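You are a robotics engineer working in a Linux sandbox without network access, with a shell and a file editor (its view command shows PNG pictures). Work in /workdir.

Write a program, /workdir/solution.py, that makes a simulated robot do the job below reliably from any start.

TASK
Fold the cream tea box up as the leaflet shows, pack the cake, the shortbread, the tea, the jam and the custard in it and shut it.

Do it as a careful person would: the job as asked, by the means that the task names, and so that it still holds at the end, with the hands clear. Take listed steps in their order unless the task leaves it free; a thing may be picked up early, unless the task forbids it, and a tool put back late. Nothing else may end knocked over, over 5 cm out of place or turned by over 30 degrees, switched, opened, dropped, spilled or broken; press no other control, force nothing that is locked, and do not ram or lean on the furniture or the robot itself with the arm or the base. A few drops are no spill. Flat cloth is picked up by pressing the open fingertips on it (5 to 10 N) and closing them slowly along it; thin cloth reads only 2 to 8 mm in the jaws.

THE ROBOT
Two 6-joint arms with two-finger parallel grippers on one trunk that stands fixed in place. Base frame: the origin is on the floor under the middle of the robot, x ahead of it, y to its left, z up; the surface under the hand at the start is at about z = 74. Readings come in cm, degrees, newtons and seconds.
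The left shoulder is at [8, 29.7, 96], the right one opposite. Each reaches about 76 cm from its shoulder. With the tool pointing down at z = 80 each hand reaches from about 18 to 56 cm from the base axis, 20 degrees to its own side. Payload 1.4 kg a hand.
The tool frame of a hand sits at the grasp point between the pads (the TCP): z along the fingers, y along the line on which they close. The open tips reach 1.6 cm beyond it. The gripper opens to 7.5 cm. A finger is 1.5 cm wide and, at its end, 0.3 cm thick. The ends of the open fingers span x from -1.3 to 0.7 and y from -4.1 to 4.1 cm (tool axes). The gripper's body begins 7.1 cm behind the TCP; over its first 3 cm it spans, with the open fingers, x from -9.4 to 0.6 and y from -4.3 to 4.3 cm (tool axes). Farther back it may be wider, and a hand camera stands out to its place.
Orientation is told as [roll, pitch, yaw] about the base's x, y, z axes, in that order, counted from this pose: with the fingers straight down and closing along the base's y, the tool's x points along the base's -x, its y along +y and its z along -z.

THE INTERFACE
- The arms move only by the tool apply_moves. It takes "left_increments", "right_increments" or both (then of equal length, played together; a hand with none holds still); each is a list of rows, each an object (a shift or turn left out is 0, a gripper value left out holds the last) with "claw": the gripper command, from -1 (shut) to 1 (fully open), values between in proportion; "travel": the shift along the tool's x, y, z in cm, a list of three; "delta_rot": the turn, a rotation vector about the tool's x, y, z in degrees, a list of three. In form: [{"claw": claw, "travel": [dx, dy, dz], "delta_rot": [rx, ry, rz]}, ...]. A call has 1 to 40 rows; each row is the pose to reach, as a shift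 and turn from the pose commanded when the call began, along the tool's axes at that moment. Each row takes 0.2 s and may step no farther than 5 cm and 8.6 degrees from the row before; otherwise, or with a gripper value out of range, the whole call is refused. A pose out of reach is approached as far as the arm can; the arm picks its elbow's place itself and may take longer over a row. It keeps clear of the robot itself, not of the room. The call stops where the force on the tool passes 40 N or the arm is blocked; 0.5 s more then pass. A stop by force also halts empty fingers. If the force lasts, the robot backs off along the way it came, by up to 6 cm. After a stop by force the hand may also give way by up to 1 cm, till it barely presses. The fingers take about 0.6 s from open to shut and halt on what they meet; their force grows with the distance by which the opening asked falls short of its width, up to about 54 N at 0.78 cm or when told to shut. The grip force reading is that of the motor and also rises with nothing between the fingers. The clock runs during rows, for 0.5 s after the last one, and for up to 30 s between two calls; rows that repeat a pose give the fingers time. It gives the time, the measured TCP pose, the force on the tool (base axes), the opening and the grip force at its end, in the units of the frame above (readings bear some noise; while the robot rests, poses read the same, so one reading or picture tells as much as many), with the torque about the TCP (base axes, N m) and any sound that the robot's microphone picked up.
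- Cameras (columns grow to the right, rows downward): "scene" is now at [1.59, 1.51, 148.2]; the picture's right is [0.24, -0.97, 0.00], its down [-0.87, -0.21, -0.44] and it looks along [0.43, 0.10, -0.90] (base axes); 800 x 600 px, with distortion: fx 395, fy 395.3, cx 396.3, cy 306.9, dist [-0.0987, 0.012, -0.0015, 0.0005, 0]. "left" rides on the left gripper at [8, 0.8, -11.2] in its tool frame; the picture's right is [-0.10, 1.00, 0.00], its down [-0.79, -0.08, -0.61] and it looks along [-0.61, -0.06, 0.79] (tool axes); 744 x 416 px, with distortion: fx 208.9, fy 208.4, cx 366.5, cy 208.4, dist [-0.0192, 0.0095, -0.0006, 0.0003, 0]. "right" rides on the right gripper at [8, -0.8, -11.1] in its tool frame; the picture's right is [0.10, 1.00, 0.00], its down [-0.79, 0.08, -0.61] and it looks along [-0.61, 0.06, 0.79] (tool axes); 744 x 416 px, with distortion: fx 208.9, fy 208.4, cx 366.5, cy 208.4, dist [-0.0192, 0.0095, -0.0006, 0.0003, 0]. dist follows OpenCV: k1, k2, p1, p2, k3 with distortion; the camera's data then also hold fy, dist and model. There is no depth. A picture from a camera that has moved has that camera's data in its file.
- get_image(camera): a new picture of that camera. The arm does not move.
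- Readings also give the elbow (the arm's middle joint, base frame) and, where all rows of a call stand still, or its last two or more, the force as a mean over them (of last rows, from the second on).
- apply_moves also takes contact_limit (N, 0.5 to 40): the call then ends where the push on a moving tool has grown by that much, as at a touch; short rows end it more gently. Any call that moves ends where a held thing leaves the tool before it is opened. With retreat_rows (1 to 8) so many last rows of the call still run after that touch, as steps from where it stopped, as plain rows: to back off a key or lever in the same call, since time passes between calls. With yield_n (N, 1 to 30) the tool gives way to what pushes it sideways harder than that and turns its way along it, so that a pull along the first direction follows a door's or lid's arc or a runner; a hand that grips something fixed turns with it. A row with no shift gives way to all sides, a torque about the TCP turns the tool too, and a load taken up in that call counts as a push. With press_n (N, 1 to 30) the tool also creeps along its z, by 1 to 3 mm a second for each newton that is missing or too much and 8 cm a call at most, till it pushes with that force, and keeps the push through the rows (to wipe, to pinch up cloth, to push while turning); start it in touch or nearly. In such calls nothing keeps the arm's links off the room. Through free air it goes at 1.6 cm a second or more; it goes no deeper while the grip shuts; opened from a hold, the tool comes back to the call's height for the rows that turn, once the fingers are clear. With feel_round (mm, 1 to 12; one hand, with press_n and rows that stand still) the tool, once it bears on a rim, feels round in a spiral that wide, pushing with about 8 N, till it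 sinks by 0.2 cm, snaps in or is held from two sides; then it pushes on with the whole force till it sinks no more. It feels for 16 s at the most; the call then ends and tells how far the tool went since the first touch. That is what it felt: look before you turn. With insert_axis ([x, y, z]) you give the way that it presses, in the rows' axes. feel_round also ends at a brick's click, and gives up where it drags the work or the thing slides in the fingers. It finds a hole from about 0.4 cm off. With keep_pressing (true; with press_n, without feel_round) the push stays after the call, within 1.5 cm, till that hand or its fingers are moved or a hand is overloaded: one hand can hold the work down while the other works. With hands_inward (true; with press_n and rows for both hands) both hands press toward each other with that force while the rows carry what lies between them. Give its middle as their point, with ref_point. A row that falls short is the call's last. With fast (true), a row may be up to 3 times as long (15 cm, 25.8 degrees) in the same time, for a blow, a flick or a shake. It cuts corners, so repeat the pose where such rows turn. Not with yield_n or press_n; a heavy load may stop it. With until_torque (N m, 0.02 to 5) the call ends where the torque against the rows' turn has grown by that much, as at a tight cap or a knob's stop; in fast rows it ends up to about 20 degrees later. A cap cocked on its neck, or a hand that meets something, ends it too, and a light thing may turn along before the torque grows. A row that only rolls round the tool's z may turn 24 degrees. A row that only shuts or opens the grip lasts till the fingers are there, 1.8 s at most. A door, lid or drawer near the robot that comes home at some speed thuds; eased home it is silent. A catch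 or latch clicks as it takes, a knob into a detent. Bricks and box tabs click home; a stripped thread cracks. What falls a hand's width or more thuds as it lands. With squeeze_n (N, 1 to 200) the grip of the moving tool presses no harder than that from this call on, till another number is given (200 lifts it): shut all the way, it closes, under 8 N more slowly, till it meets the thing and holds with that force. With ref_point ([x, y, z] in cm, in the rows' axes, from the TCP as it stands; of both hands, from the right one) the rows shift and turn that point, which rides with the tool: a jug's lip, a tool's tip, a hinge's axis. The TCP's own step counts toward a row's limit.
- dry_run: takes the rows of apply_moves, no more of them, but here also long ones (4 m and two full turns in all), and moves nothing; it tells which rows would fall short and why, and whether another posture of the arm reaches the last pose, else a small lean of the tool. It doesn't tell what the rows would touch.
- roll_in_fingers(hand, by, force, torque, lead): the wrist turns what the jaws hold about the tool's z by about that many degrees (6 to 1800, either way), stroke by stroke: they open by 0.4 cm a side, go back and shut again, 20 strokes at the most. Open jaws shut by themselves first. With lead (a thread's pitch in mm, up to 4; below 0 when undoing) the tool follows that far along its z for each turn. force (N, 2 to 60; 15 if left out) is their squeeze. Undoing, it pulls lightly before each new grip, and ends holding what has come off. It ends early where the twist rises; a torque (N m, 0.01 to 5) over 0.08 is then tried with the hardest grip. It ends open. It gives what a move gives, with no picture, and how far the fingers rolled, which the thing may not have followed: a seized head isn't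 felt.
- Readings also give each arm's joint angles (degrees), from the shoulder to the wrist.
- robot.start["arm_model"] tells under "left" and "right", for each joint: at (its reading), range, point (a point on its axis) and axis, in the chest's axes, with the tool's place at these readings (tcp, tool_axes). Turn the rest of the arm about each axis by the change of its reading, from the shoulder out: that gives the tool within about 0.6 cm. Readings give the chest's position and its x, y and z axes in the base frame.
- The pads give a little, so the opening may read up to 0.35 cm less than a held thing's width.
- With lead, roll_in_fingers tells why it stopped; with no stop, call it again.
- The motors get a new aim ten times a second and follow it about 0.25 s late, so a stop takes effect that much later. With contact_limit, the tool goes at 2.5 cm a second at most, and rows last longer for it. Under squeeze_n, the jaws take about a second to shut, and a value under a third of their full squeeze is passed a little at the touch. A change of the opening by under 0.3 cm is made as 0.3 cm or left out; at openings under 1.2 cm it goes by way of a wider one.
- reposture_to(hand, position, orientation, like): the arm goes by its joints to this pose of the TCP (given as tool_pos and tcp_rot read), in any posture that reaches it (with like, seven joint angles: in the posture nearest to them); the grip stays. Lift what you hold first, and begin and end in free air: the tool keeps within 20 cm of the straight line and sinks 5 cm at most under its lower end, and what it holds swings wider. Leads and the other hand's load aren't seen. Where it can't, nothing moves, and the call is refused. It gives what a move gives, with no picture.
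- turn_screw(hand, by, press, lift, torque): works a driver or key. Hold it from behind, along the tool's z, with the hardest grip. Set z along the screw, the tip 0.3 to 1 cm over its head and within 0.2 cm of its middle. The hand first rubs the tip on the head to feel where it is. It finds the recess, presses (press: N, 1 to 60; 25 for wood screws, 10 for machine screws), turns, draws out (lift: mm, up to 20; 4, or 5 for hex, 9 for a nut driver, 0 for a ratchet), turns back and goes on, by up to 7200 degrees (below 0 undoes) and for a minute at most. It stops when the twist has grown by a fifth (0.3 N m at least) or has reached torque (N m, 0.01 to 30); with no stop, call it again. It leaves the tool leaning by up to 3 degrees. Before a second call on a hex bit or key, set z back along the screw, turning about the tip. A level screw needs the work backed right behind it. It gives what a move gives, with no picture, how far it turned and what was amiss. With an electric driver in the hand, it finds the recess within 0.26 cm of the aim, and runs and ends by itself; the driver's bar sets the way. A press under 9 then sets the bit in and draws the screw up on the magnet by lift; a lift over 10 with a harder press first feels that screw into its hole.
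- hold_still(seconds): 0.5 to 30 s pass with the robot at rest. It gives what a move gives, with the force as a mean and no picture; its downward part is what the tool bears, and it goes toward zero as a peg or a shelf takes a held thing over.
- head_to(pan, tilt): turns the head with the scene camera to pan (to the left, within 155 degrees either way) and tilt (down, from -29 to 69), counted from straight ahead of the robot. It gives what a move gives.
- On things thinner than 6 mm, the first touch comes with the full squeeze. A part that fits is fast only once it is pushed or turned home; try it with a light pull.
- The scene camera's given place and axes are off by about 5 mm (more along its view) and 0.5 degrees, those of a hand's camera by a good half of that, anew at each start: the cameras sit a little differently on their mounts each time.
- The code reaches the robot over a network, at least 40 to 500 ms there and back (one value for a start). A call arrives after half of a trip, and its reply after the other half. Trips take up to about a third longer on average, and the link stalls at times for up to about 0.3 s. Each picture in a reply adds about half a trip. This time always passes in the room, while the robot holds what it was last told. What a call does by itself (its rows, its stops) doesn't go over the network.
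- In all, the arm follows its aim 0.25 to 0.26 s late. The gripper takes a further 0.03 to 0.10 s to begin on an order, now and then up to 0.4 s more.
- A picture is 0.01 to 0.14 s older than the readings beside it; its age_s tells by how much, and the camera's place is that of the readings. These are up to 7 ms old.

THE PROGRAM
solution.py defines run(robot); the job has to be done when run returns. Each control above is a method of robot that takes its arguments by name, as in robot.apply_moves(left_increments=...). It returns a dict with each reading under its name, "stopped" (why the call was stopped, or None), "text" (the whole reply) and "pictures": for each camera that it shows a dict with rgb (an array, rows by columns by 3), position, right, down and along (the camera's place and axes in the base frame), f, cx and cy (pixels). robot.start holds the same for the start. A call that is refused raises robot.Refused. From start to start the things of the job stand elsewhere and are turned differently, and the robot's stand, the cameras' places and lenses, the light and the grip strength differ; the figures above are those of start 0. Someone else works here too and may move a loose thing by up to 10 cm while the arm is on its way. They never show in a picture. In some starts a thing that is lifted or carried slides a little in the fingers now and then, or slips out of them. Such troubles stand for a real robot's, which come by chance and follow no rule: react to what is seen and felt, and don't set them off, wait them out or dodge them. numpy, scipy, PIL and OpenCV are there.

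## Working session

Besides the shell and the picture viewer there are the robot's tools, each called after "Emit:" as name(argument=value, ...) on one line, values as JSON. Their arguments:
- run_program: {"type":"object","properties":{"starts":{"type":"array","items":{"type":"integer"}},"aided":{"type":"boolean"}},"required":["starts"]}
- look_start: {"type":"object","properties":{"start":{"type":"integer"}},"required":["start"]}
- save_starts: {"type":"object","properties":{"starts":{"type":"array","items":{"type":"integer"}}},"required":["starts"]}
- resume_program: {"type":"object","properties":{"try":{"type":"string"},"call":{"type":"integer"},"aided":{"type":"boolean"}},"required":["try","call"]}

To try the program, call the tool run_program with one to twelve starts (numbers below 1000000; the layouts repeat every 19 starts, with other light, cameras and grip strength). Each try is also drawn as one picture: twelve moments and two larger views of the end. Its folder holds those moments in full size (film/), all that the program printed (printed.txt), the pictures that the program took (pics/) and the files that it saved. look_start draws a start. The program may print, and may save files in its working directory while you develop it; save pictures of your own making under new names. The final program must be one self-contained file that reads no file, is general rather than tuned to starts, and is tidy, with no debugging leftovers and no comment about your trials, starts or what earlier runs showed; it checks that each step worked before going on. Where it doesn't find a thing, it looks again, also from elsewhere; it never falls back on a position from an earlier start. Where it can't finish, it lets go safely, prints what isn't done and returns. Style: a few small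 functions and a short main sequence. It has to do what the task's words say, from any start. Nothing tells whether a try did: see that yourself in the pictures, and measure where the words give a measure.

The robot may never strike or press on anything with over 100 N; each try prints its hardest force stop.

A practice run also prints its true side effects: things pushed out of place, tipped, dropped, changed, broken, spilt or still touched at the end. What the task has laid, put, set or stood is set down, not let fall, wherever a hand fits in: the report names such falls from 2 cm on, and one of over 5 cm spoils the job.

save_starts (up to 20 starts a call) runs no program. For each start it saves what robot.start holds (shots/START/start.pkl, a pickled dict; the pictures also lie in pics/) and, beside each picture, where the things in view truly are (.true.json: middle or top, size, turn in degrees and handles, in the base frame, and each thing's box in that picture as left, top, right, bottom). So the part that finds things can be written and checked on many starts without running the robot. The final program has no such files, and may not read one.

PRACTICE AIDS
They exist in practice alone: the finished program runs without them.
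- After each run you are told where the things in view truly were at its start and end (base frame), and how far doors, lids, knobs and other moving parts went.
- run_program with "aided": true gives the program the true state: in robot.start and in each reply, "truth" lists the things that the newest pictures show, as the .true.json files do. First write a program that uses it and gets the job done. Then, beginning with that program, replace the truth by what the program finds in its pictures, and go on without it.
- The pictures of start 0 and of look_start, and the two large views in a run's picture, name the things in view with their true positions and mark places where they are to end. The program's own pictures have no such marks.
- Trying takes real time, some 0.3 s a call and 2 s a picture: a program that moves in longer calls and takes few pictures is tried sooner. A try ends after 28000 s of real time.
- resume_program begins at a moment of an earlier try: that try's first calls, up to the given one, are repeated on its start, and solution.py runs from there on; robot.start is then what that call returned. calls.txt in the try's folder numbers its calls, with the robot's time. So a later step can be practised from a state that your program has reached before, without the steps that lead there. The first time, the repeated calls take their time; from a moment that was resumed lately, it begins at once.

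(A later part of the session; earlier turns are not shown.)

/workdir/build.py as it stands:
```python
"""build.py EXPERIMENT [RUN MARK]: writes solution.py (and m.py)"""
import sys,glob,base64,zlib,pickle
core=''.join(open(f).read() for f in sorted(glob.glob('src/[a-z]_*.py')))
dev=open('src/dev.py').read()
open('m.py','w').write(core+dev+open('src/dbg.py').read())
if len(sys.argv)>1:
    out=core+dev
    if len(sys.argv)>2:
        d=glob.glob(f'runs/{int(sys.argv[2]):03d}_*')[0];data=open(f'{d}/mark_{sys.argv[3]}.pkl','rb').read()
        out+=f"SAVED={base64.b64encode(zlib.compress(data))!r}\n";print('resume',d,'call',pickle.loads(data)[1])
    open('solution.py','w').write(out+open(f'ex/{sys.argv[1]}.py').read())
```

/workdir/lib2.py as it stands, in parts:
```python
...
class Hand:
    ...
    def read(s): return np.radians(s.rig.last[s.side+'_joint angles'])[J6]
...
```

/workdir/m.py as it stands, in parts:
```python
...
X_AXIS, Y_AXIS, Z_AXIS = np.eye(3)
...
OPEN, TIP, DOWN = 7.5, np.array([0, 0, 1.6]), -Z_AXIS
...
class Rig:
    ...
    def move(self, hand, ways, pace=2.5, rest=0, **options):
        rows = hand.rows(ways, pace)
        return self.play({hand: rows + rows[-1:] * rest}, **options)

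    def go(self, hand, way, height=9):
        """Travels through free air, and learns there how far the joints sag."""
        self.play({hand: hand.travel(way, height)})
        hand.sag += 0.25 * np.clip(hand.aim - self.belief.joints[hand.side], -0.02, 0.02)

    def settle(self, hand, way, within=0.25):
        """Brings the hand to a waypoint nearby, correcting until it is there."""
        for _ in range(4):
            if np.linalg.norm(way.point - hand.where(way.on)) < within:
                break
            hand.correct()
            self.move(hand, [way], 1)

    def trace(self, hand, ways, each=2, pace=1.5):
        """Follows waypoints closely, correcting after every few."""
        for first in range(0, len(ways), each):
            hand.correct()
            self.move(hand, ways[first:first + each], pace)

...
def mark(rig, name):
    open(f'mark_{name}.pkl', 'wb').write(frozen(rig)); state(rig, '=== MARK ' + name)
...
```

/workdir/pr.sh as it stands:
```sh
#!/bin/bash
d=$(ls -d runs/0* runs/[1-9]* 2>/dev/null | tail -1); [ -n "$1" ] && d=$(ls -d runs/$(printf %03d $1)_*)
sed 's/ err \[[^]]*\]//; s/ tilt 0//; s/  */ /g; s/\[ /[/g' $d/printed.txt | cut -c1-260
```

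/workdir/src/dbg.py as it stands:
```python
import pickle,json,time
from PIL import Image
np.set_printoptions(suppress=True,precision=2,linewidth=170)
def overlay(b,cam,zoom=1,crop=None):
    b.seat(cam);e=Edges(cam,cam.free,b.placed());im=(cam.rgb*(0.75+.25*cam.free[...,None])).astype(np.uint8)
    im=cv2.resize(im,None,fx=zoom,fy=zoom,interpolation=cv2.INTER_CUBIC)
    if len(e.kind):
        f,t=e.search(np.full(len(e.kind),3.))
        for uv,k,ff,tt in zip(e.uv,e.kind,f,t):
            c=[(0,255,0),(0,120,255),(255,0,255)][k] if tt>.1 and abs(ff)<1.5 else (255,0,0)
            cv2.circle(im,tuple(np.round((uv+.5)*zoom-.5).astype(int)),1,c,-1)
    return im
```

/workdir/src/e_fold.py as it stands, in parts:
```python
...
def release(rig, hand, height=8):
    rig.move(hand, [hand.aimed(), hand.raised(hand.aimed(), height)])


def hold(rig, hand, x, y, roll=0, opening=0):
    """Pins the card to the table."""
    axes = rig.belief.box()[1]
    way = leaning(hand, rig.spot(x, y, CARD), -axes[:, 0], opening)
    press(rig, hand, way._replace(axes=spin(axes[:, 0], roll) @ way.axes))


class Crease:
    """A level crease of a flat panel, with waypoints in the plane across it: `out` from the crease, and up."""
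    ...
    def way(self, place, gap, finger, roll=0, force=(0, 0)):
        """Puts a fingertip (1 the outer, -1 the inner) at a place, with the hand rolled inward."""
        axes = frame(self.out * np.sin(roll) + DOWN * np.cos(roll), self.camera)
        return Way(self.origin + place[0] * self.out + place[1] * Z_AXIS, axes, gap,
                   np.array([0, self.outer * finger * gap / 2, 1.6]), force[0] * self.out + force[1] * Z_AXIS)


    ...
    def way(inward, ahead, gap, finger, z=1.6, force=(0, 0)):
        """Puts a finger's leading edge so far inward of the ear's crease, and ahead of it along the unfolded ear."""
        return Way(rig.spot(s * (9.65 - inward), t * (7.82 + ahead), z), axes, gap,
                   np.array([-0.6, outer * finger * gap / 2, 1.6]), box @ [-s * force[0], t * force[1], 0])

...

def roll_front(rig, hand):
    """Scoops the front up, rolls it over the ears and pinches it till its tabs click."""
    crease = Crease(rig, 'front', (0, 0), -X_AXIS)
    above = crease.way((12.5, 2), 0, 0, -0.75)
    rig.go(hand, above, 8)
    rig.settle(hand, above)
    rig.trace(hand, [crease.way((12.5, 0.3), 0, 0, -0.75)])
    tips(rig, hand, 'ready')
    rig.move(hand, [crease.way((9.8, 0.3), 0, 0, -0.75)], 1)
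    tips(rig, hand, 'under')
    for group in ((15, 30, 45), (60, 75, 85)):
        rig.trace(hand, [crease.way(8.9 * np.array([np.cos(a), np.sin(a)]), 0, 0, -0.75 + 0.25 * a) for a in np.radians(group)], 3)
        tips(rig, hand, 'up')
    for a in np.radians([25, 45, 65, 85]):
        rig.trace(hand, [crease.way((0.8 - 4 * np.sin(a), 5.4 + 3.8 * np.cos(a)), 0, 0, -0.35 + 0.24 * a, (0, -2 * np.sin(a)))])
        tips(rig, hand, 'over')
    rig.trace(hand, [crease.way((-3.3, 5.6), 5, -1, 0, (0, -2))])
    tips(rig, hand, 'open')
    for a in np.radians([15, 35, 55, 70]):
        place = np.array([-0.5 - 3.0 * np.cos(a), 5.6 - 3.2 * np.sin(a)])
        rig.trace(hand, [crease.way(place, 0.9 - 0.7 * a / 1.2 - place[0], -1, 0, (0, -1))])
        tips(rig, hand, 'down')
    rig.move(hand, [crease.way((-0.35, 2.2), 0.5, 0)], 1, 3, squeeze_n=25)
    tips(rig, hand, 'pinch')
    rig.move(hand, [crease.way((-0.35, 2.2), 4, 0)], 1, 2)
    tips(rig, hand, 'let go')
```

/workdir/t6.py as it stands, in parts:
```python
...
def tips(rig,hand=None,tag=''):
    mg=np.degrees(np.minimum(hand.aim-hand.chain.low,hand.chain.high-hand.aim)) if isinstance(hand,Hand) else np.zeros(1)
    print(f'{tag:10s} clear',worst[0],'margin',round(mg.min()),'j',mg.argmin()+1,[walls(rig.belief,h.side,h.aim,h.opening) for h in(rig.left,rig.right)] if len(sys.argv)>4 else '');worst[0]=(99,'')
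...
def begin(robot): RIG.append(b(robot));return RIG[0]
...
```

Emit:
resume_program(try="031_start9", call=100, aided=true)

```text
start 9: the program ran to its end; ended at 453 s after 72 calls; force stops 0; side effects: teabox is still touched; picture: runs/032_start9/film.png
truly, at the start (base frame, cm): cream tea box middle [39.3, -10.7, 74.1], turned 177.0 degrees; cake middle [24.3, 31.7, 75.2], turned 40.0 degrees; cream tea box inside top [39.3, -10.8, 74.3], turned 177.0 degrees; shortbread middle [30.7, 14.3, 75.0], turned -126.0 degrees; tea middle [47.9, 35.7, 74.9], turned -82.0 degrees; jam middle [53.3, 17.2, 75.0], turned -121.0 degrees; custard middle [43.6, 19.3, 75.2], turned 138.0 degrees; cream tea box right front ear middle [27.6, 0.7, 74.1], turned to -0.0 degrees (shut 90.0, open 0.0); cream tea box right side middle [27.0, -10.0, 74.1], turned to 0.0 degrees (shut 90.0, open 0.0); cream tea box front wall middle [39.9, 0.1, 74.1], turned to -0.0 degrees (shut 90.0, open 0.0); cream tea box wall top middle [40.1, 3.1, 74.1], turned to -0.0 degrees (shut 90.0, open 0.0); cream tea box right back ear middle [26.4, -20.7, 74.1], turned to 0.0 degrees (shut 90.0, open 0.0); cream tea box inner wall middle [40.2, 6.1, 74.1], turned to -0.0 degrees (shut 90.0, open 0.0); cream tea box back wall middle [38.7, -21.5, 74.1], turned to -0.0 degrees (shut 90.0, open 0.0); cream tea box left front ear middle [52.2, -0.6, 74.1], turned to -0.0 degrees (shut 90.0, open 0.0); cream tea box left side middle [51.6, -11.4, 74.1], turned to 0.0 degrees (shut 90.0, open 0.0)
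truly, at the end (base frame, cm): cream tea box middle [38.3, -10.5, 74.1], turned 178.0 degrees; cake middle [24.3, 31.7, 75.2], turned 40.0 degrees; cream tea box inside top [38.3, -10.7, 74.3], turned 178.0 degrees; shortbread middle [30.7, 14.3, 75.0], turned -126.0 degrees; tea middle [47.9, 35.7, 74.9], turned -82.0 degrees; custard middle [43.6, 19.3, 75.2], turned 138.0 degrees; cream tea box front wall middle [38.7, 0.3, 74.2], turned to 0.2 degrees (shut 90.0, open 0.0); cream tea box right back ear middle [30.9, -17.8, 77.1], turned to 95.1 degrees (shut 90.0, open 0.0); cream tea box back wall middle [37.8, -21.4, 74.2], turned to 0.0 degrees (shut 90.0, open 0.0); cream tea box wall top middle [38.9, 3.2, 74.3], turned to 17.0 degrees (shut 90.0, open 0.0); cream tea box left front ear middle [45.8, -3.0, 77.2], turned to 90.1 degrees (shut 90.0, open 0.0); cream tea box right front ear middle [31.6, -2.2, 77.1], turned to 85.8 degrees (shut 90.0, open 0.0); cream tea box inner wall middle [39.0, 6.1, 75.1], turned to -1.1 degrees (shut 90.0, open 0.0); cream tea box right side middle [28.3, -10.1, 76.8], turned to 83.9 degrees (shut 90.0, open 0.0); cream tea box left side middle [48.3, -11.0, 76.8], turned to 81.1 degrees (shut 90.0, open 0.0); cream tea box lid middle [37.3, -31.6, 74.2], turned to -0.0 degrees (shut 90.0, open 0.0)
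truly, parts that move: cream tea box right front ear turns from 90 (shut) to 0 (open) degrees: -0 at the start, -22.9 to 158.1 on the way, 85.8 at the end; cream tea box right side turns from 90 (shut) to 0 (open) degrees: 0 at the start, 0 to 145.9 on the way, 83.9 at the end; cream tea box front wall turns from 90 (shut) to 0 (open) degrees: -0 at the start, -0 to 2.2 on the way, 0.2 at the end; cream tea box wall top turns from 90 (shut) to 0 (open) degrees: -0 at the start, -0 to 17 on the way, 17 at the end; cream tea box right back ear turns from 90 (shut) to 0 (open) degrees: 0 at the start, -23.2 to 166.2 on the way, 95.1 at the end; cream tea box inner wall turns from 90 (shut) to 0 (open) degrees: -0 at the start, -2.2 to -0 on the way, -1.1 at the end; cream tea box back wall turns from 90 (shut) to 0 (open) degrees: -0 at the start, -1.8 to -0 on the way, 0 at the end; cream tea box left front ear turns from 90 (shut) to 0 (open) degrees: -0 at the start, -7 to 164.9 on the way, 90.1 at the end
:94 RS:84 RFE:86 RBE:95
up l aim [-0.   8.9  9. ] tips [-0.1  8.4  9.6] F [-4.8  3.4 -0.4] w 0.0 37.2  | 161 [ 38.3 -10.6  -3. ] err [0.6 0.8 1. ] tilt 0 top:17 inner:-1 LS:81? LFE:90 LBE:94 RS:84 RFE:86 RBE:95
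over l aim [-0.   7.3  9. ] tips [-0.2  6.8  8.8] F [-5.9  4.2 -0.1] w 0.0 36.7  | 162 [ 38.3 -10.6  -3. ] err [0.6 0.8 1. ] tilt 0 top:17 inner:-1 LS:81? LFE:90 LBE:94 RS:84 RFE:86 RBE:95
over l aim [-0.   6.1  8.2] tips [-0.2  6.1  7.9] F [-6.2  4.2 -0.2] w 0.0 37.0  | 163 [ 38.3 -10.6  -3. ] err [0.6 0.8 1. ] tilt 0 top:17 inner:-1 LS:81? LFE:90 LBE:94 RS:84 RFE:86 RBE:95
over l aim [-0.   5.3  7.2] tips [-0.   5.3  6.9] F [-6.7  5.1 -0.4] w 0.0 36.3  | 164 [ 38.3 -10.6  -3. ] err [0.6 0.8 1. ] tilt 0 top:17 inner:-1? LS:81 LFE:90 LBE:94 RS:84 RFE:86 RBE:95
over l aim [-0.   5.   5.9] tips [-0.1  5.   5.6] F [-6.3  6.7 -1. ] w 0.0 36.0  | 165 [ 38.3 -10.6  -3. ] err [0.6 0.8 1. ] tilt 0 top:17 inner:-1? LS:81 LFE:90 LBE:94 RS:84 RFE:86 RBE:95
open l aim [-0.   7.4  5.7] tips [-0.3 10.2  5.2] [-0.3  5.3  5.1] F [ 6.  -6.4 -0.1] w 4.97 0.1  | 166 [ 38.3 -10.6  -3. ] err [0.6 0.8 1. ] tilt 0 top:17 inner:-1 LS:81? LFE:90 LBE:94 RS:84 RFE:86 RBE:95
down l aim [0.  6.8 4.9] tips [0.5 8.4 5.8] [0.5 4.3 5.8] F [-5.   4.4  0.1] w 4.16 0.1  | 167 [ 38.3 -10.6  -3. ] err [0.6 0.8 1. ] tilt 0 top:17 inner:-1 LS:81? LFE:90 LBE:94 RS:84 RFE:86 RBE:95
down l aim [-0.   6.9  3.9] tips [0.2 8.4 4.3] [0.2 5.  4.3] F [0.9 0.5 1.8] w 3.45 0.0  | 168 [ 38.3 -10.6  -3. ] err [0.6 0.8 1. ] tilt 0 top:17 inner:-1 LS:81? LFE:90 LBE:94 RS:84 RFE:86 RBE:95
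down l aim [-0.   7.2  3.1] tips [-0.   8.5  3.1] [-0.   5.9  3.1] F [-0.8  1.   1.5] w 2.55 0.0  | 169 [ 38.3 -10.5  -3. ] err [0.6 0.7 1. ] tilt 0 top:17 inner:-1 LS:81? LFE:90 LBE:94 RS:84 RFE:86 RBE:95
down l aim [-0.   7.5  2.7] tips [-0.2  8.5  2.3] [-0.2  6.9  2.3] F [-5.6  2.8  0.4] w 1.66 0.0  | 170 [ 38.3 -10.5  -3. ] err [0.6 0.7 1. ] tilt 0 top:17 inner:-1 LS:81? LFE:90 LBE:94 RS:84 RFE:86 RBE:95
pinch l aim [-0.   7.8  2.3] tips [-0.2  8.   1.9] F [-2.8  1.4 -1.5] w 0.46 0.1  | 171 [ 38.3 -10.5  -2. ] err [0.6 0.7 0. ] tilt 0 top:17 inner:-1 LS:81? LFE:90 LBE:94 RS:84 RFE:86 RBE:95
let go l aim [-0.   7.8  2.3] tips [-0.1 10.   1.9] [-0.1  6.1  1.9] F [-2.5  1.  -1.3] w 3.96 0.0  | 172 [ 38.3 -10.5  -2. ] err [0.6 0.7 0. ] tilt 0 top:17 inner:-1 LS:81? LFE:90 LBE:94 RS:84 RFE:86 RBE:95
=== MARK pinch | 172 [ 38.3 -10.5  -2. ] err [0.6 0.7 0. ] tilt 0 top:17 inner:-1 LS:81? LFE:90 LBE:94 RS:84 RFE:86 RBE:95
```

```bash
cd /workdir; ./pr.sh | head -36
```

```text
ready r aim [9.7 -13. 1.3] tips [7.2 -13. 1.7] [12.2 -13. 1.7] F [0.5 0. 3. ] w 5.01 0.1 | 105 [38.3 -10.6 -3. ] top:14 inner:-1 LS:83? RS:87? RFE:-10 RBE:-10?
ear r aim [5.4 -12.6 1.3] tips [3.5 -12.7 0.9] [7.5 -12.7 0.9] F [5. -1.1 -2.2] w 4.03 0.0 | 106 [38.3 -10.6 -3. ] tilt 1 top:14 inner:-1 LS:83? LBE:28 RS:87? RFE:-10 RBE:-10?
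ear r aim [3.1 -10. 1.3] tips [1.1 -10. 1.3] [5.1 -10. 1.3] F [6.1 -1.3 -2.1] w 4.03 0.2 | 107 [38.3 -10.6 -3. ] tilt 1 front:1 top:14 inner:-1 back:-2 LS:90 LBE:72 RS:87? RFE:-10 RBE:-10?
ear r aim [3.2 -7.2 1.3] tips [1.4 -7.1 1.6] [5.4 -7.1 1.7] F [-4.5 -1.4 1.1] w 4.03 0.1 | 108 [38.3 -10.6 -3. ] tilt 1 top:14 inner:-1 LS:84 LBE:109 RS:87? RFE:-10 RBE:-10?
swap r aim [10.4 -14.3 1.3] tips [8.4 -14.3 1.6] [13.5 -14.3 1.8] F [-5.9 0.3 0.9] w 5.11 0.1 | 109 [38.3 -10.6 -3. ] top:14 inner:-1 LS:84? LBE:54 RS:87? RFE:-10 RBE:-10?
pinch r aim [9.7 -8.8 1.3] tips [5.7 -8.8 1. ] [12.2 -8.8 0.8] F [5.8 -0.7 -2.1] w 6.51 0.1 | 110 [38.3 -10.6 -3. ] top:14 inner:-1 LS:84 LBE:88 RS:87? RFE:-10 RBE:-10?
pinch r aim [9.6 -6.8 1.3] tips [6.2 -6.8 1. ] [13. -6.9 1. ] F [-2.3 -1.1 -0.1] w 6.81 0.3 | 111 [38.3 -10.6 -3. ] top:14 inner:-1 LS:81 LBE:113 RS:87? RFE:-10 RBE:-10?
pinch r aim [9.2 -4.4 1.3] tips [9. -5.2 1.6] [10.5 -5.2 1.6] F [-6.8 -2.6 1.1] w 1.52 0.2 | 112 [38.3 -10.6 -3. ] tilt 1 top:14 inner:-1 LS:84 LBE:164 RS:87 RFE:-10 RBE:-10?
off r aim [9.3 -11.8 7.2] tips [6.1 -11.8 7.4] [13.1 -11.8 7.5] F [-0.9 0.8 -2.7] w 6.99 0.0 | 114 [38.3 -10.6 -3. ] top:14 inner:-1 LS:83? LBE:94 RS:87 RFE:-10 RBE:-10?
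ready r aim [-9.8 -13. 1.3] tips [-12.7 -13. 1.2] [-7.6 -13. 1.2] F [0.6 0. 1.9] w 5.04 0.0 | 117 [38.3 -10.6 -3. ] top:14 inner:-1 LS:83? LBE:94? RS:87? RFE:-10 RBE:-10
ear r aim [-5.4 -12.6 1.3] tips [-7.4 -12.6 1.4] [-3.3 -12.6 1.4] F [-4.2 -1.8 0.1] w 4.05 0.6 | 118 [38.3 -10.6 -3. ] top:14 inner:-1 LS:83? LBE:94? RS:87? RFE:-10 RBE:29
ear r aim [-3.1 -10. 1.3] tips [-5.3 -10.2 1.3] [-1.2 -10.2 1.3] F [-4.5 -3.1 0.8] w 4.05 0.6 | 119 [38.3 -10.6 -2. ] top:14 inner:-1 back:-2 lid:1 LS:83? LBE:94 RS:92 RFE:-10 RBE:71
ear r aim [-3.2 -7.2 1.3] tips [-4.9 -7.1 1.4] [-0.9 -7. 1.4] F [0.8 -1.4 1.4] w 4.05 0.5 | 120 [38.3 -10.6 -2. ] top:14 inner:-1 lid:1? LS:83? LBE:94 RS:92 RFE:-10 RBE:115
swap r aim [-10.4 -14.3 1.3] tips [-12.4 -14.3 1.3] [-7.3 -14.3 1.4] F [3.7 -1.6 -2. ] w 5.15 0.0 | 121 [38.3 -10.6 -2. ] top:14 inner:-1 LS:83? LBE:94? RS:92? RFE:-10 RBE:57
pinch r aim [-9.7 -8.8 1.3] tips [-12.7 -8.6 1.4] [-6.1 -8.5 1.5] F [-2.8 -1.4 1.8] w 6.55 0.1 | 122 [38.3 -10.6 -2. ] top:14 inner:-1 LS:83? LBE:94? RS:91 RFE:-10 RBE:98
pinch r aim [-9.6 -6.8 1.3] tips [-13.1 -6.8 1.2] [-6.3 -6.8 1.2] F [-2.9 -2.9 2. ] w 6.85 0.0 | 123 [38.3 -10.6 -2. ] top:14 inner:-1 LS:83? LBE:94? RS:92 RFE:-10 RBE:124
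pinch r aim [-9.2 -4.4 1.3] tips [-10.3 -4.8 1.1] [-8.8 -4.8 1.1] F [3.5 0.3 -0.7] w 1.54 0.0 | 124 [38.3 -10.6 -2. ] top:14 inner:-1 LS:83? LBE:94? RS:85 RFE:-10 RBE:166
off r aim [-9.4 -11.8 7.2] tips [-11.8 -11.7 7.3] [-4.8 -11.8 7.6] F [-1.6 1.7 -2.7] w 7.02 0.0 | 126 [38.3 -10.6 -2. ] top:14 inner:-1 LS:83? LBE:94? RS:83 RFE:-10 RBE:95
ready l aim [9.7 13. 1.3] tips [12.3 13. 1.3] [7.2 13. 1.3] F [-0.9 -0.7 2.5] w 5.04 0.1 | 133 [38.3 -10.6 -2. ] top:14 inner:-1 LS:80 LBE:94 RS:83 RFE:-10? RBE:95
ear l aim [5.4 12.6 1.3] tips [7. 12.7 0.4] [3. 12.7 0.5] F [6.3 -1.5 -1.6] w 4.03 0.3 | 134 [38.3 -10.6 -2. ] top:11 inner:-1 LS:91 LFE:28 LBE:94 RS:83 RFE:-10? RBE:95
ear l aim [3.1 10. 1.3] tips [5. 9.9 1.2] [1. 9.9 1.3] F [5. -2.1 -1.4] w 4.0 0.0 | 135 [38.3 -10.6 -2. ] top:11 inner:-1 LS:88 LFE:73 LBE:94 RS:83 RFE:-10? RBE:95
ear l aim [3.2 7.2 1.3] tips [5.8 7.1 2.3] [1.8 7.1 2.2] F [-5.6 5.6 1.7] w 4.0 0.1 | 136 [38.3 -10.6 -2. ] top:11 inner:-1 LS:78 LFE:109 LBE:94 RS:83 RFE:-10? RBE:95
swap l aim [10.4 14.3 1.3] tips [13.9 14.1 2.3] [8.8 14.1 2. ] F [-6.4 0.8 1.4] w 5.13 0.0 | 137 [38.3 -10.6 -2. ] top:11 inner:-1 LS:78 LFE:54 LBE:94 RS:83 RFE:-10? RBE:95
pinch l aim [9.7 8.8 1.3] tips [12.7 8.6 1.5] [6.2 8.7 1.5] F [-6.8 3.9 0.9] w 6.51 0.0 | 138 [38.3 -10.6 -2. ] top:11 inner:-1 LS:80 LFE:90 LBE:94 RS:83 RFE:-10? RBE:95
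pinch l aim [9.6 6.8 1.3] tips [13.1 6.8 1.4] [6.3 6.8 1.4] F [-8.1 4.6 1.4] w 6.81 0.4 | 139 [38.3 -10.6 -2. ] top:11 inner:-1 LS:78 LFE:114 LBE:94 RS:83 RFE:-10? RBE:95
pinch l aim [9.2 4.4 1.3] tips [10.1 5.3 1.1] [8.6 5.3 1.1] F [-7.2 6.5 1.4] w 1.5 0.5 | 140 [38.3 -10.6 -2. ] top:11 inner:-1 LS:82 LFE:165 LBE:94 RS:83 RFE:-10? RBE:95
off l aim [9.3 11.8 7.2] tips [12.8 12. 6.5] [5.8 12. 6.6] F [1.4 -1.6 -1.6] w 6.99 0.1 | 142 [38.3 -10.6 -2. ] top:11 inner:-1 LS:81 LFE:90 LBE:94 RS:83 RFE:-10? RBE:95
ready l aim [-9.8 13. 1.3] tips [-7.5 13.1 1. ] [-12.5 13.2 1. ] F [0.2 -0.2 2.7] w 4.99 0.2 | 146 [38.3 -10.6 -2. ] top:11 inner:-1 LS:81 LFE:90? LBE:94 RS:83 RFE:-10 RBE:95
ear l aim [-5.4 12.6 1.3] tips [-3.3 12.4 1.5] [-7.2 12.4 1.4] F [-5.3 0.9 1. ] w 3.98 0.0 | 147 [38.3 -10.6 -2. ] top:11 inner:-1 LS:81? LFE:90 LBE:94 RS:91 RFE:33 RBE:95
ear l aim [-3.1 10. 1.3] tips [-1. 10.1 1.5] [-5. 10.1 1.5] F [-4.9 3.6 1.1] w 3.98 0.4 | 148 [38.3 -10.6 -2. ] top:11 inner:-1 LS:81? LFE:90 LBE:94 RS:92 RFE:70 RBE:95
ear l aim [-3.2 7.2 1.3] tips [-0.9 6.9 1.6] [-4.8 6.9 1.6] F [-3.6 4.7 1.2] w 3.98 0.1 | 149 [38.3 -10.6 -2. ] top:11 inner:-1 LS:81? LFE:90 LBE:94 RS:91 RFE:108 RBE:95
swap l aim [-10.4 14.3 1.3] tips [-7.9 14.6 1.1] [-13.1 14.6 1.1] F [3.2 -2. -1.5] w 5.13 0.1 | 150 [38.3 -10.6 -2. ] top:11 inner:-1 LS:81 LFE:90? LBE:94 RS:88 RFE:54 RBE:95
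pinch l aim [-9.7 8.8 1.3] tips [-5.9 8.2 1.8] [-12.5 8.2 1.6] F [-2. 3.2 1.2] w 6.53 0.1 | 151 [38.3 -10.6 -2. ] top:11 inner:-1 LS:81 LFE:90? LBE:94 RS:87 RFE:92 RBE:95
pinch l aim [-9.6 6.8 1.3] tips [-6.1 6.7 1.3] [-12.9 6.7 1.3] F [-2.5 3.8 1.6] w 6.83 0.2 | 152 [38.3 -10.6 -2. ] top:11 inner:-1 LS:81 LFE:90? LBE:94 RS:88 RFE:113 RBE:95
pinch l aim [-9.2 4.4 1.3] tips [-8.9 5.2 0.7] [-10.4 5.2 0.7] F [-2.1 4.5 2.7] w 1.52 0.4 | 153 [38.3 -10.6 -2. ] top:11 inner:-1 LS:81 LFE:90? LBE:94 RS:87 RFE:158 RBE:95
off l aim [-9.4 11.8 7.2] tips [-5.6 11.7 7.2] [-12.5 11.6 7.1] F [-0.7 0.3 -2.7] w 6.97 0.0 | 155 [38.3 -10.6 -2. ] top:11 inner:-1 LS:81 LFE:90? LBE:94 RS:84 RFE:86 RBE:95
```

```bash
cd /workdir; ./pr.sh | sed -n 37,42p; ls runs/032_start9/film
```

```text
=== MARK ears | 155 [38.3 -10.6 -2. ] top:11 inner:-1 LS:81 LFE:90? LBE:94 RS:84 RFE:86 RBE:95
ready l aim [-0. 20.6 0.5] tips [-0. 20.6 0.5] F [-4.7 0.6 2.4] w 0.0 37.1 | 158 [38.3 -10.6 -2. ] top:11 inner:-1 LS:81 LFE:90? LBE:94 RS:84 RFE:86 RBE:95
under l aim [-0. 18. 0.5] tips [0.2 18.9 0.3] F [-6.5 5.3 3.9] w 0.0 37.1 | 159 [38.3 -10.6 -2. ] top:8 inner:-2 LS:81 LFE:90 LBE:94 RS:84 RFE:86? RBE:95
up l aim [-0. 14.4 6.4] tips [-0.1 13.2 6.4] F [1. 0.2 -3.7] w 0.0 37.0 | 160 [38.3 -10.6 -3. ] top:17 inner:-1 LS:81? LFE:90 LBE:94 RS:84 RFE:86 RBE:95
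up l aim [-0. 8.9 9. ] tips [-0.1 8.4 9.6] F [-4.8 3.4 -0.4] w 0.0 37.2 | 161 [38.3 -10.6 -3. ] top:17 inner:-1 LS:81? LFE:90 LBE:94 RS:84 RFE:86 RBE:95
over l aim [-0. 7.3 9. ] tips [-0.2 6.8 8.8] F [-5.9 4.2 -0.1] w 0.0 36.7 | 162 [38.3 -10.6 -3. ] top:17 inner:-1 LS:81? LFE:90 LBE:94 RS:84 RFE:86 RBE:95
00_130s.png
01_138s.png
02_153s.png
03_186s.png
04_234s.png
05_265s.png
06_326s.png
07_344s.png
08_383s.png
09_404s.png
10_448s.png
11_453s.png
```

View /workdir/runs/032_start9/film.png

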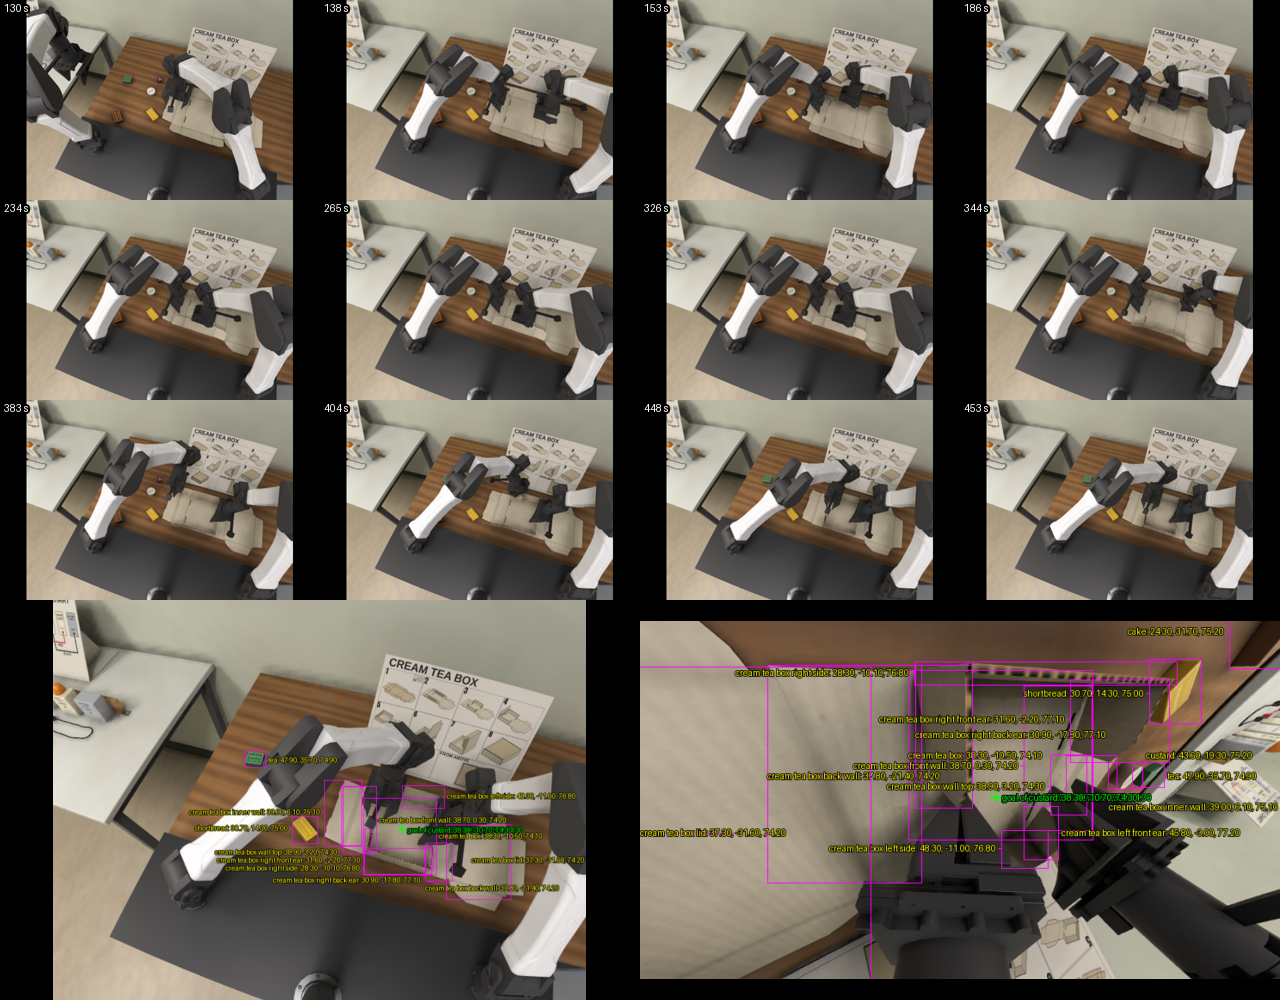

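```bash
cd /workdir; python3 - <<'E'
s=open('src/e_fold.py').read()
a=s.index('def roll_front')
s=s[:a]+'''def roll_front(rig, hand):
    """Scoops the front up, rolls it over the ears and pinches it till its tabs click."""
    crease = Crease(rig, 'front', (0, 0), -X_AXIS)
    above = crease.way((12.3, 2), OPEN, 1, -0.7)
    rig.go(hand, above, 8)
    rig.settle(hand, above)
    rig.trace(hand, [crease.way((12.3, 0.25), OPEN, 1, -0.7)])
    tips(rig, hand, 'ready')
    rig.move(hand, [crease.way((9.4, 0.25), OPEN, 1, -0.7)], 1)
    tips(rig, hand, 'under')
    for group in ((10, 20, 30, 45), (60, 75, 85)):
        rig.move(hand, [crease.way(9 * np.array([np.cos(a), np.sin(a)]), OPEN - 1.5 * a, 1, -0.7 + 0.2 * a) for a in np.radians(group)], 1.5)
        tips(rig, hand, 'up')
    for a in np.radians([25, 45, 65, 90]):
        rig.trace(hand, [crease.way((0.8 - 4.2 * np.sin(a), 5.4 + 4 * np.cos(a)), 5 - 1.3 * a, 1, -0.4, (0, -2 * np.sin(a)))])
        tips(rig, hand, 'over')
    rig.trace(hand, [crease.way((-3.2, 5.3), 0, 0, -0.3, (0, -2)), crease.way((-3.2, 5.3), 0, 0, 0, (0, -2))])
    tips(rig, hand, 'shut')
    rig.trace(hand, [crease.way((-3.3, 5.4), 5, -1, 0.1, (0, -2))])
    tips(rig, hand, 'open')
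    for a in np.radians([15, 35, 55, 70]):
        place = np.array([-0.5 - 3.0 * np.cos(a), 5.6 - 3.2 * np.sin(a)])
        rig.trace(hand, [crease.way(place, 0.9 - 0.7 * a / 1.2 - place[0], -1, 0, (0, -1))])
        tips(rig, hand, 'down')
    rig.move(hand, [crease.way((-0.35, 2.2), 0.5, 0)], 1, 3, squeeze_n=25)
    tips(rig, hand, 'pinch')
    rig.move(hand, [crease.way((-0.35, 2.2), 4, 0)], 1, 2)
    tips(rig, hand, 'let go')
'''
open('src/e_fold.py','w').write(s)
E
python3 build.py e9 32 ears; python3 t6.py e9 32 ears
```

```text
resume runs/032_start9 call 155
ready      clear (np.float64(9.3), 'L.r1-R.r1') margin 50 j 5 
under      clear (np.float64(9.3), 'L.f2-R.f1') margin 50 j 5 
up         clear (np.float64(7.4), 'L.f2-R.f1') margin 54 j 4 
up         clear (np.float64(2.5), 'L.f2-R.r1') margin 42 j 4 
over       clear (np.float64(1.2), 'L.f2-R.r1') margin 41 j 4 
over       clear (np.float64(0.5), 'L.f2-R.f1') margin 42 j 4 
over       clear (np.float64(-0.4), 'L.f2-R.f1') margin 44 j 4 
over       clear (np.float64(0.0), 'L.f2-R.f1') margin 47 j 4 
shut       clear (np.float64(-0.3), 'L.body-R.r1') margin 16 j 4 
open       clear (np.float64(-0.3), 'L.r2-R.r1') margin 17 j 4 
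down       clear (np.float64(-0.3), 'L.r2-R.r1') margin 22 j 4 
down       clear (np.float64(-0.2), 'L.r2-R.r1') margin 24 j 4 
down       clear (np.float64(0.4), 'L.r2-R.f1') margin 26 j 4 
down       clear (np.float64(1.3), 'L.body-R.r1') margin 27 j 4 
pinch      clear (np.float64(1.7), 'L.body-R.r1') margin 28 j 4 
let go     clear (np.float64(0.6), 'L.r2-R.f1') margin 28 j 4 
pinch      clear (99, '') margin 0 j 1 
robot s 27.69999999999996 cpu 0.8639473915100098
```

```bash
cd /workdir; sed -i 's/OPEN - 1.5 \* a, 1/OPEN - 2 * a, 1/; s/5 - 1.3 \* a, 1/4.5 - 1.3 * a, 1/' src/e_fold.py
cat > ex/e9.py <<'E'
def run(robot):
    rig = begin(robot); L, R = rig.left, rig.right
    release(rig, R, 2)
    hold(rig, R, -2.5, -6.8, 30)
    mark(rig, 'held')
    roll_front(rig, L)
    mark(rig, 'pinch')
E
python3 build.py e9 32 ears; python3 t6.py e9 32 ears
```

```text
resume runs/032_start9 call 155
held       clear (np.float64(11.0), 'L.r1-R.body') margin 0 j 1 
ready      clear (np.float64(17.3), 'L.f1-R.body') margin 50 j 5 
under      clear (np.float64(17.3), 'L.f2-R.r1') margin 50 j 5 
up         clear (np.float64(15.0), 'L.f2-R.body') margin 55 j 4 
up         clear (np.float64(10.5), 'L.f2-R.body') margin 42 j 4 
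over       clear (np.float64(9.1), 'L.f2-R.body') margin 41 j 4 
over       clear (np.float64(8.1), 'L.f2-R.body') margin 42 j 4 
over       clear (np.float64(7.4), 'L.f2-R.body') margin 44 j 4 
over       clear (np.float64(8.1), 'L.f2-R.body') margin 47 j 4 
shut       clear (np.float64(6.9), 'L.j5-R.j4') margin 16 j 4 
open       clear (np.float64(7.6), 'L.j5-R.j4') margin 17 j 4 
down       clear (np.float64(7.4), 'L.r2-R.body') margin 22 j 4 
down       clear (np.float64(7.5), 'L.r2-R.body') margin 24 j 4 
down       clear (np.float64(7.7), 'L.r2-R.body') margin 26 j 4 
down       clear (np.float64(8.8), 'L.r2-R.body') margin 27 j 4 
pinch      clear (np.float64(9.5), 'L.body-R.body') margin 28 j 4 
let go     clear (np.float64(8.0), 'L.r2-R.body') margin 28 j 4 
pinch      clear (99, '') margin 0 j 1 
robot s 37.4 cpu 0.8642354011535645
```

Emit:
resume_program(try="032_start9", call=155, aided=true)

```text
start 9: the program ran to its end; ended at 463 s after 23 calls; force stops 0; side effects: teabox is still touched; picture: runs/033_start9/film.png
truly, at the start (base frame, cm): cream tea box middle [39.3, -10.7, 74.1], turned 177.0 degrees; cake middle [24.3, 31.7, 75.2], turned 40.0 degrees; cream tea box inside top [39.3, -10.8, 74.3], turned 177.0 degrees; shortbread middle [30.7, 14.3, 75.0], turned -126.0 degrees; tea middle [47.9, 35.7, 74.9], turned -82.0 degrees; jam middle [53.3, 17.2, 75.0], turned -121.0 degrees; custard middle [43.6, 19.3, 75.2], turned 138.0 degrees; cream tea box right front ear middle [27.6, 0.7, 74.1], turned to -0.0 degrees (shut 90.0, open 0.0); cream tea box right side middle [27.0, -10.0, 74.1], turned to 0.0 degrees (shut 90.0, open 0.0); cream tea box front wall middle [39.9, 0.1, 74.1], turned to -0.0 degrees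 (shut 90.0, open 0.0); cream tea box wall top middle [40.1, 3.1, 74.1], turned to -0.0 degrees (shut 90.0, open 0.0); cream tea box right back ear middle [26.4, -20.7, 74.1], turned to 0.0 degrees (shut 90.0, open 0.0); cream tea box inner wall middle [40.2, 6.1, 74.1], turned to -0.0 degrees (shut 90.0, open 0.0); cream tea box back wall middle [38.7, -21.5, 74.1], turned to -0.0 degrees (shut 90.0, open 0.0); cream tea box left front ear middle [52.2, -0.6, 74.1], turned to -0.0 degrees (shut 90.0, open 0.0); cream tea box left side middle [51.6, -11.4, 74.1], turned to 0.0 degrees (shut 90.0, open 0.0)
truly, at the end (base frame, cm): cream tea box middle [38.2, -10.4, 74.1], turned 177.0 degrees; cake middle [24.3, 31.7, 75.2], turned 40.0 degrees; cream tea box inside top [38.2, -10.6, 74.3], turned 177.0 degrees; shortbread middle [30.7, 14.3, 75.0], turned -126.0 degrees; tea middle [47.9, 35.7, 74.9], turned -82.0 degrees; jam middle [53.3, 17.2, 75.0], turned -121.0 degrees; custard middle [43.6, 19.3, 75.2], turned 138.0 degrees; cream tea box back wall middle [37.8, -21.2, 74.1], turned to 0.0 degrees (shut 90.0, open 0.0); cream tea box right back ear middle [30.9, -17.7, 77.1], turned to 95.1 degrees (shut 90.0, open 0.0); cream tea box front wall middle [38.7, 0.4, 74.2], turned to -0.0 degrees (shut 90.0, open 0.0); cream tea box left front ear middle [45.7, -2.9, 77.2], turned to 90.1 degrees (shut 90.0, open 0.0); cream tea box wall top middle [38.9, 3.4, 74.2], turned to 10.8 degrees (shut 90.0, open 0.0); cream tea box right front ear middle [31.6, -2.1, 77.1], turned to 85.8 degrees (shut 90.0, open 0.0); cream tea box left back ear middle [45.1, -18.4, 77.2], turned to 94.3 degrees (shut 90.0, open 0.0); cream tea box inner wall middle [39.0, 6.3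, 74.7], turned to -1.1 degrees (shut 90.0, open 0.0); cream tea box right side middle [28.3, -10.0, 76.8], turned to 83.9 degrees (shut 90.0, open 0.0)
truly, parts that move: cream tea box right front ear turns from 90 (shut) to 0 (open) degrees: -0 at the start, -9.9 to 158.1 on the way, 85.8 at the end; cream tea box right side turns from 90 (shut) to 0 (open) degrees: 0 at the start, 0 to 92.5 on the way, 83.9 at the end; cream tea box front wall turns from 90 (shut) to 0 (open) degrees: -0 at the start, -0 to 1.1 on the way, -0 at the end; cream tea box wall top turns from 90 (shut) to 0 (open) degrees: -0 at the start, -0 to 13.6 on the way, 10.8 at the end; cream tea box right back ear turns from 90 (shut) to 0 (open) degrees: 0 at the start, -10.2 to 166.2 on the way, 95.1 at the end; cream tea box inner wall turns from 90 (shut) to 0 (open) degrees: -0 at the start, -1.1 to -0 on the way, -1.1 at the end; cream tea box back wall turns from 90 (shut) to 0 (open) degrees: -0 at the start, -1.7 to -0 on the way, 0 at the end; cream tea box left front ear turns from 90 (shut) to 0 (open) degrees: -0 at the start, -0.9 to 164.9 on the way, 90.1 at the end
ps [-0.3  7.6  8.6] [-0.2  4.  10. ] F [-5.8  4.5 -0.7] w 3.91 0.1  | 167 [ 38.3 -10.5  -3. ] err [0.6 0.7 1. ] tilt 0 top:11 inner:-1 LS:81? LFE:90 LBE:94 RS:84 RFE:86 RBE:95
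over l aim [-0.   4.4  9.1] tips [-0.3  6.4  7.9] [-0.2  3.   9.2] F [-6.5  4.9  0. ] w 3.61 0.1  | 168 [ 38.3 -10.5  -3. ] err [0.6 0.7 1. ] tilt 0 top:11 inner:-1? LS:81 LFE:90 LBE:94 RS:84 RFE:86 RBE:95
over l aim [-0.   3.8  7.8] tips [-0.1  5.1  7. ] [-0.1  2.4  8.1] F [-3.   3.   0.4] w 3.01 0.1  | 169 [ 38.3 -10.5  -3. ] err [0.6 0.7 1. ] tilt 0 top:11 inner:-1? LS:81 LFE:90 LBE:94 RS:84 RFE:86 RBE:95
over l aim [-0.   3.6  6. ] tips [-0.1  4.9  5.2] [-0.1  2.6  6.2] F [-0.8  0.2  2.8] w 2.44 0.2  | 170 [ 38.3 -10.5  -3. ] err [0.6 0.7 1. ] tilt 0 top:11 inner:-1? LS:81 LFE:90 LBE:94 RS:84 RFE:86 RBE:95
shut l aim [-0.   5.   5.4] tips [0.7 4.1 5.4] F [-6.6  5.8  1.1] w 0.0 39.4  | 171 [ 38.3 -10.5  -3. ] err [0.6 0.7 1. ] tilt 0 top:11 inner:-1? LS:81 LFE:90 LBE:94 RS:84 RFE:86 RBE:95
open l aim [-0.   7.3  5.7] tips [-1.  11.   5.3] [-1.   6.   4.7] F [ 2.6 -2.9 -1.1] w 4.99 0.0  | 172 [ 38.3 -10.5  -3. ] err [0.6 0.7 1. ] tilt 0 top:11 inner:-1 LS:81? LFE:90 LBE:94 RS:84 RFE:86 RBE:95
down l aim [-0.   6.8  4.9] tips [-0.   9.3  4.7] [-0.   5.2  4.6] F [ 6.  -5.7 -1.5] w 4.16 0.1  | 173 [ 38.3 -10.5  -3. ] err [0.6 0.7 1. ] tilt 0 top:11 inner:-1 LS:81 LFE:90 LBE:94 RS:84 RFE:86 RBE:95
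down l aim [-0.   6.9  3.9] tips [0.1 8.4 4. ] [0.1 4.9 4. ] F [ 7.6 -6.8 -1.6] w 3.47 0.0  | 174 [ 38.2 -10.5  -3. ] err [0.7 0.7 1. ] tilt 0 top:11 inner:-1 LS:81 LFE:90 LBE:94 RS:84 RFE:86 RBE:95
down l aim [-0.   7.2  3.1] tips [0.  8.2 3.4] [-0.   5.7  3.4] F [ 0.9 -1.1  0.6] w 2.58 0.1  | 175 [ 38.2 -10.5  -3. ] err [0.7 0.7 1. ] tilt 0 top:11 inner:-1 LS:81 LFE:90 LBE:94 RS:84 RFE:86 RBE:95
down l aim [-0.   7.5  2.7] tips [0.1 8.3 2.8] [0.1 6.6 2.8] F [ 3.5 -2.6  0.2] w 1.68 0.0  | 176 [ 38.2 -10.4  -3. ] err [0.7 0.6 1. ] tilt 0 top:11 inner:-1 LS:81 LFE:90 LBE:94 RS:84 RFE:86 RBE:95
pinch l aim [-0.   7.8  2.3] tips [0.1 7.7 2.4] F [ 2.8 -3.  -1.9] w 0.48 0.0  | 177 [ 38.2 -10.4  -3. ] err [0.7 0.6 1. ] tilt 0 top:11 inner:-1 LS:81 LFE:90 LBE:94 RS:84 RFE:86 RBE:95
let go l aim [-0.   7.8  2.3] tips [0.1 9.8 2.3] [0.1 5.8 2.3] F [ 0.3 -0.2 -2.6] w 3.98 0.1  | 178 [ 38.2 -10.4  -3. ] err [0.7 0.6 1. ] tilt 0 top:11 inner:-1 LS:81 LFE:90 LBE:94 RS:84 RFE:86 RBE:95
=== MARK pinch | 178 [ 38.2 -10.4  -3. ] err [0.7 0.6 1. ] tilt 0 top:11 inner:-1 LS:81 LFE:90 LBE:94 RS:84 RFE:86 RBE:95
```

```bash
cd /workdir; ./pr.sh | head -8
```

```text
=== MARK held | 159 [38.3 -10.6 -2. ] top:11 inner:-1 LS:81 LFE:90? LBE:94 RS:84 RFE:86 RBE:95
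ready l aim [-0. 17.6 2.8] tips [0.1 20.3 0.7] [0.1 14.7 5.4] F [-0.1 -0.7 2. ] w 7.27 0.0 | 163 [38.3 -10.5 -3. ] top:11 inner:-1 LS:81? LFE:90 LBE:94 RS:84 RFE:86 RBE:95
under l aim [-0. 14.7 2.8] tips [0.3 17.3 1. ] [0.2 11.8 5.8] F [-5. 2.4 2. ] w 7.27 0.0 | 164 [38.3 -10.5 -3. ] top:11 inner:-1 LS:81? LFE:90 LBE:94 RS:84 RFE:86 RBE:95
up l aim [-0. 12. 8.] tips [0.1 14.3 6.6] [0. 9.3 9.7] F [0.7 0.1 -2.5] w 5.91 0.1 | 165 [38.3 -10.5 -3. ] top:11 inner:-1 LS:81? LFE:90 LBE:94 RS:84 RFE:86 RBE:95
up l aim [-0. 6.8 10. ] tips [0.2 8.4 9.8] [0.1 4.3 11.7] F [-5.6 3.6 -0.3] w 4.51 0.1 | 166 [38.3 -10.5 -3. ] top:11 inner:-1? LS:81 LFE:90 LBE:94 RS:84 RFE:86 RBE:95
over l aim [-0. 5.4 9.9] tips [-0.3 7.6 8.6] [-0.2 4. 10. ] F [-5.8 4.5 -0.7] w 3.91 0.1 | 167 [38.3 -10.5 -3. ] top:11 inner:-1 LS:81? LFE:90 LBE:94 RS:84 RFE:86 RBE:95
over l aim [-0. 4.4 9.1] tips [-0.3 6.4 7.9] [-0.2 3. 9.2] F [-6.5 4.9 0. ] w 3.61 0.1 | 168 [38.3 -10.5 -3. ] top:11 inner:-1? LS:81 LFE:90 LBE:94 RS:84 RFE:86 RBE:95
over l aim [-0. 3.8 7.8] tips [-0.1 5.1 7. ] [-0.1 2.4 8.1] F [-3. 3. 0.4] w 3.01 0.1 | 169 [38.3 -10.5 -3. ] top:11 inner:-1? LS:81 LFE:90 LBE:94 RS:84 RFE:86 RBE:95
```

```bash
cd /workdir; python3 - <<'E'
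s=open('src/e_fold.py').read()
s=s.replace("rig.trace(hand, [crease.way((12.3, 0.25), OPEN, 1, -0.7)])","rig.trace(hand, [crease.way((12.3, 0.25), OPEN, 1, -0.7), crease.way((11.9, -0.4), OPEN, 1, -0.7)], 1)")
s=s.replace("rig.move(hand, [crease.way((9.4, 0.25), OPEN, 1, -0.7)], 1)","rig.move(hand, [crease.way((9.2, -0.4), OPEN, 1, -0.7)], 1)")
open('src/e_fold.py','w').write(s)
E
cat > ex/e9.py <<'E'
def run(robot):
    rig = begin(robot); L, R = rig.left, rig.right
    roll_front(rig, L)
    mark(rig, 'pinch')
E
python3 build.py e9 33 held
```

```text
resume runs/033_start9 call 159
```

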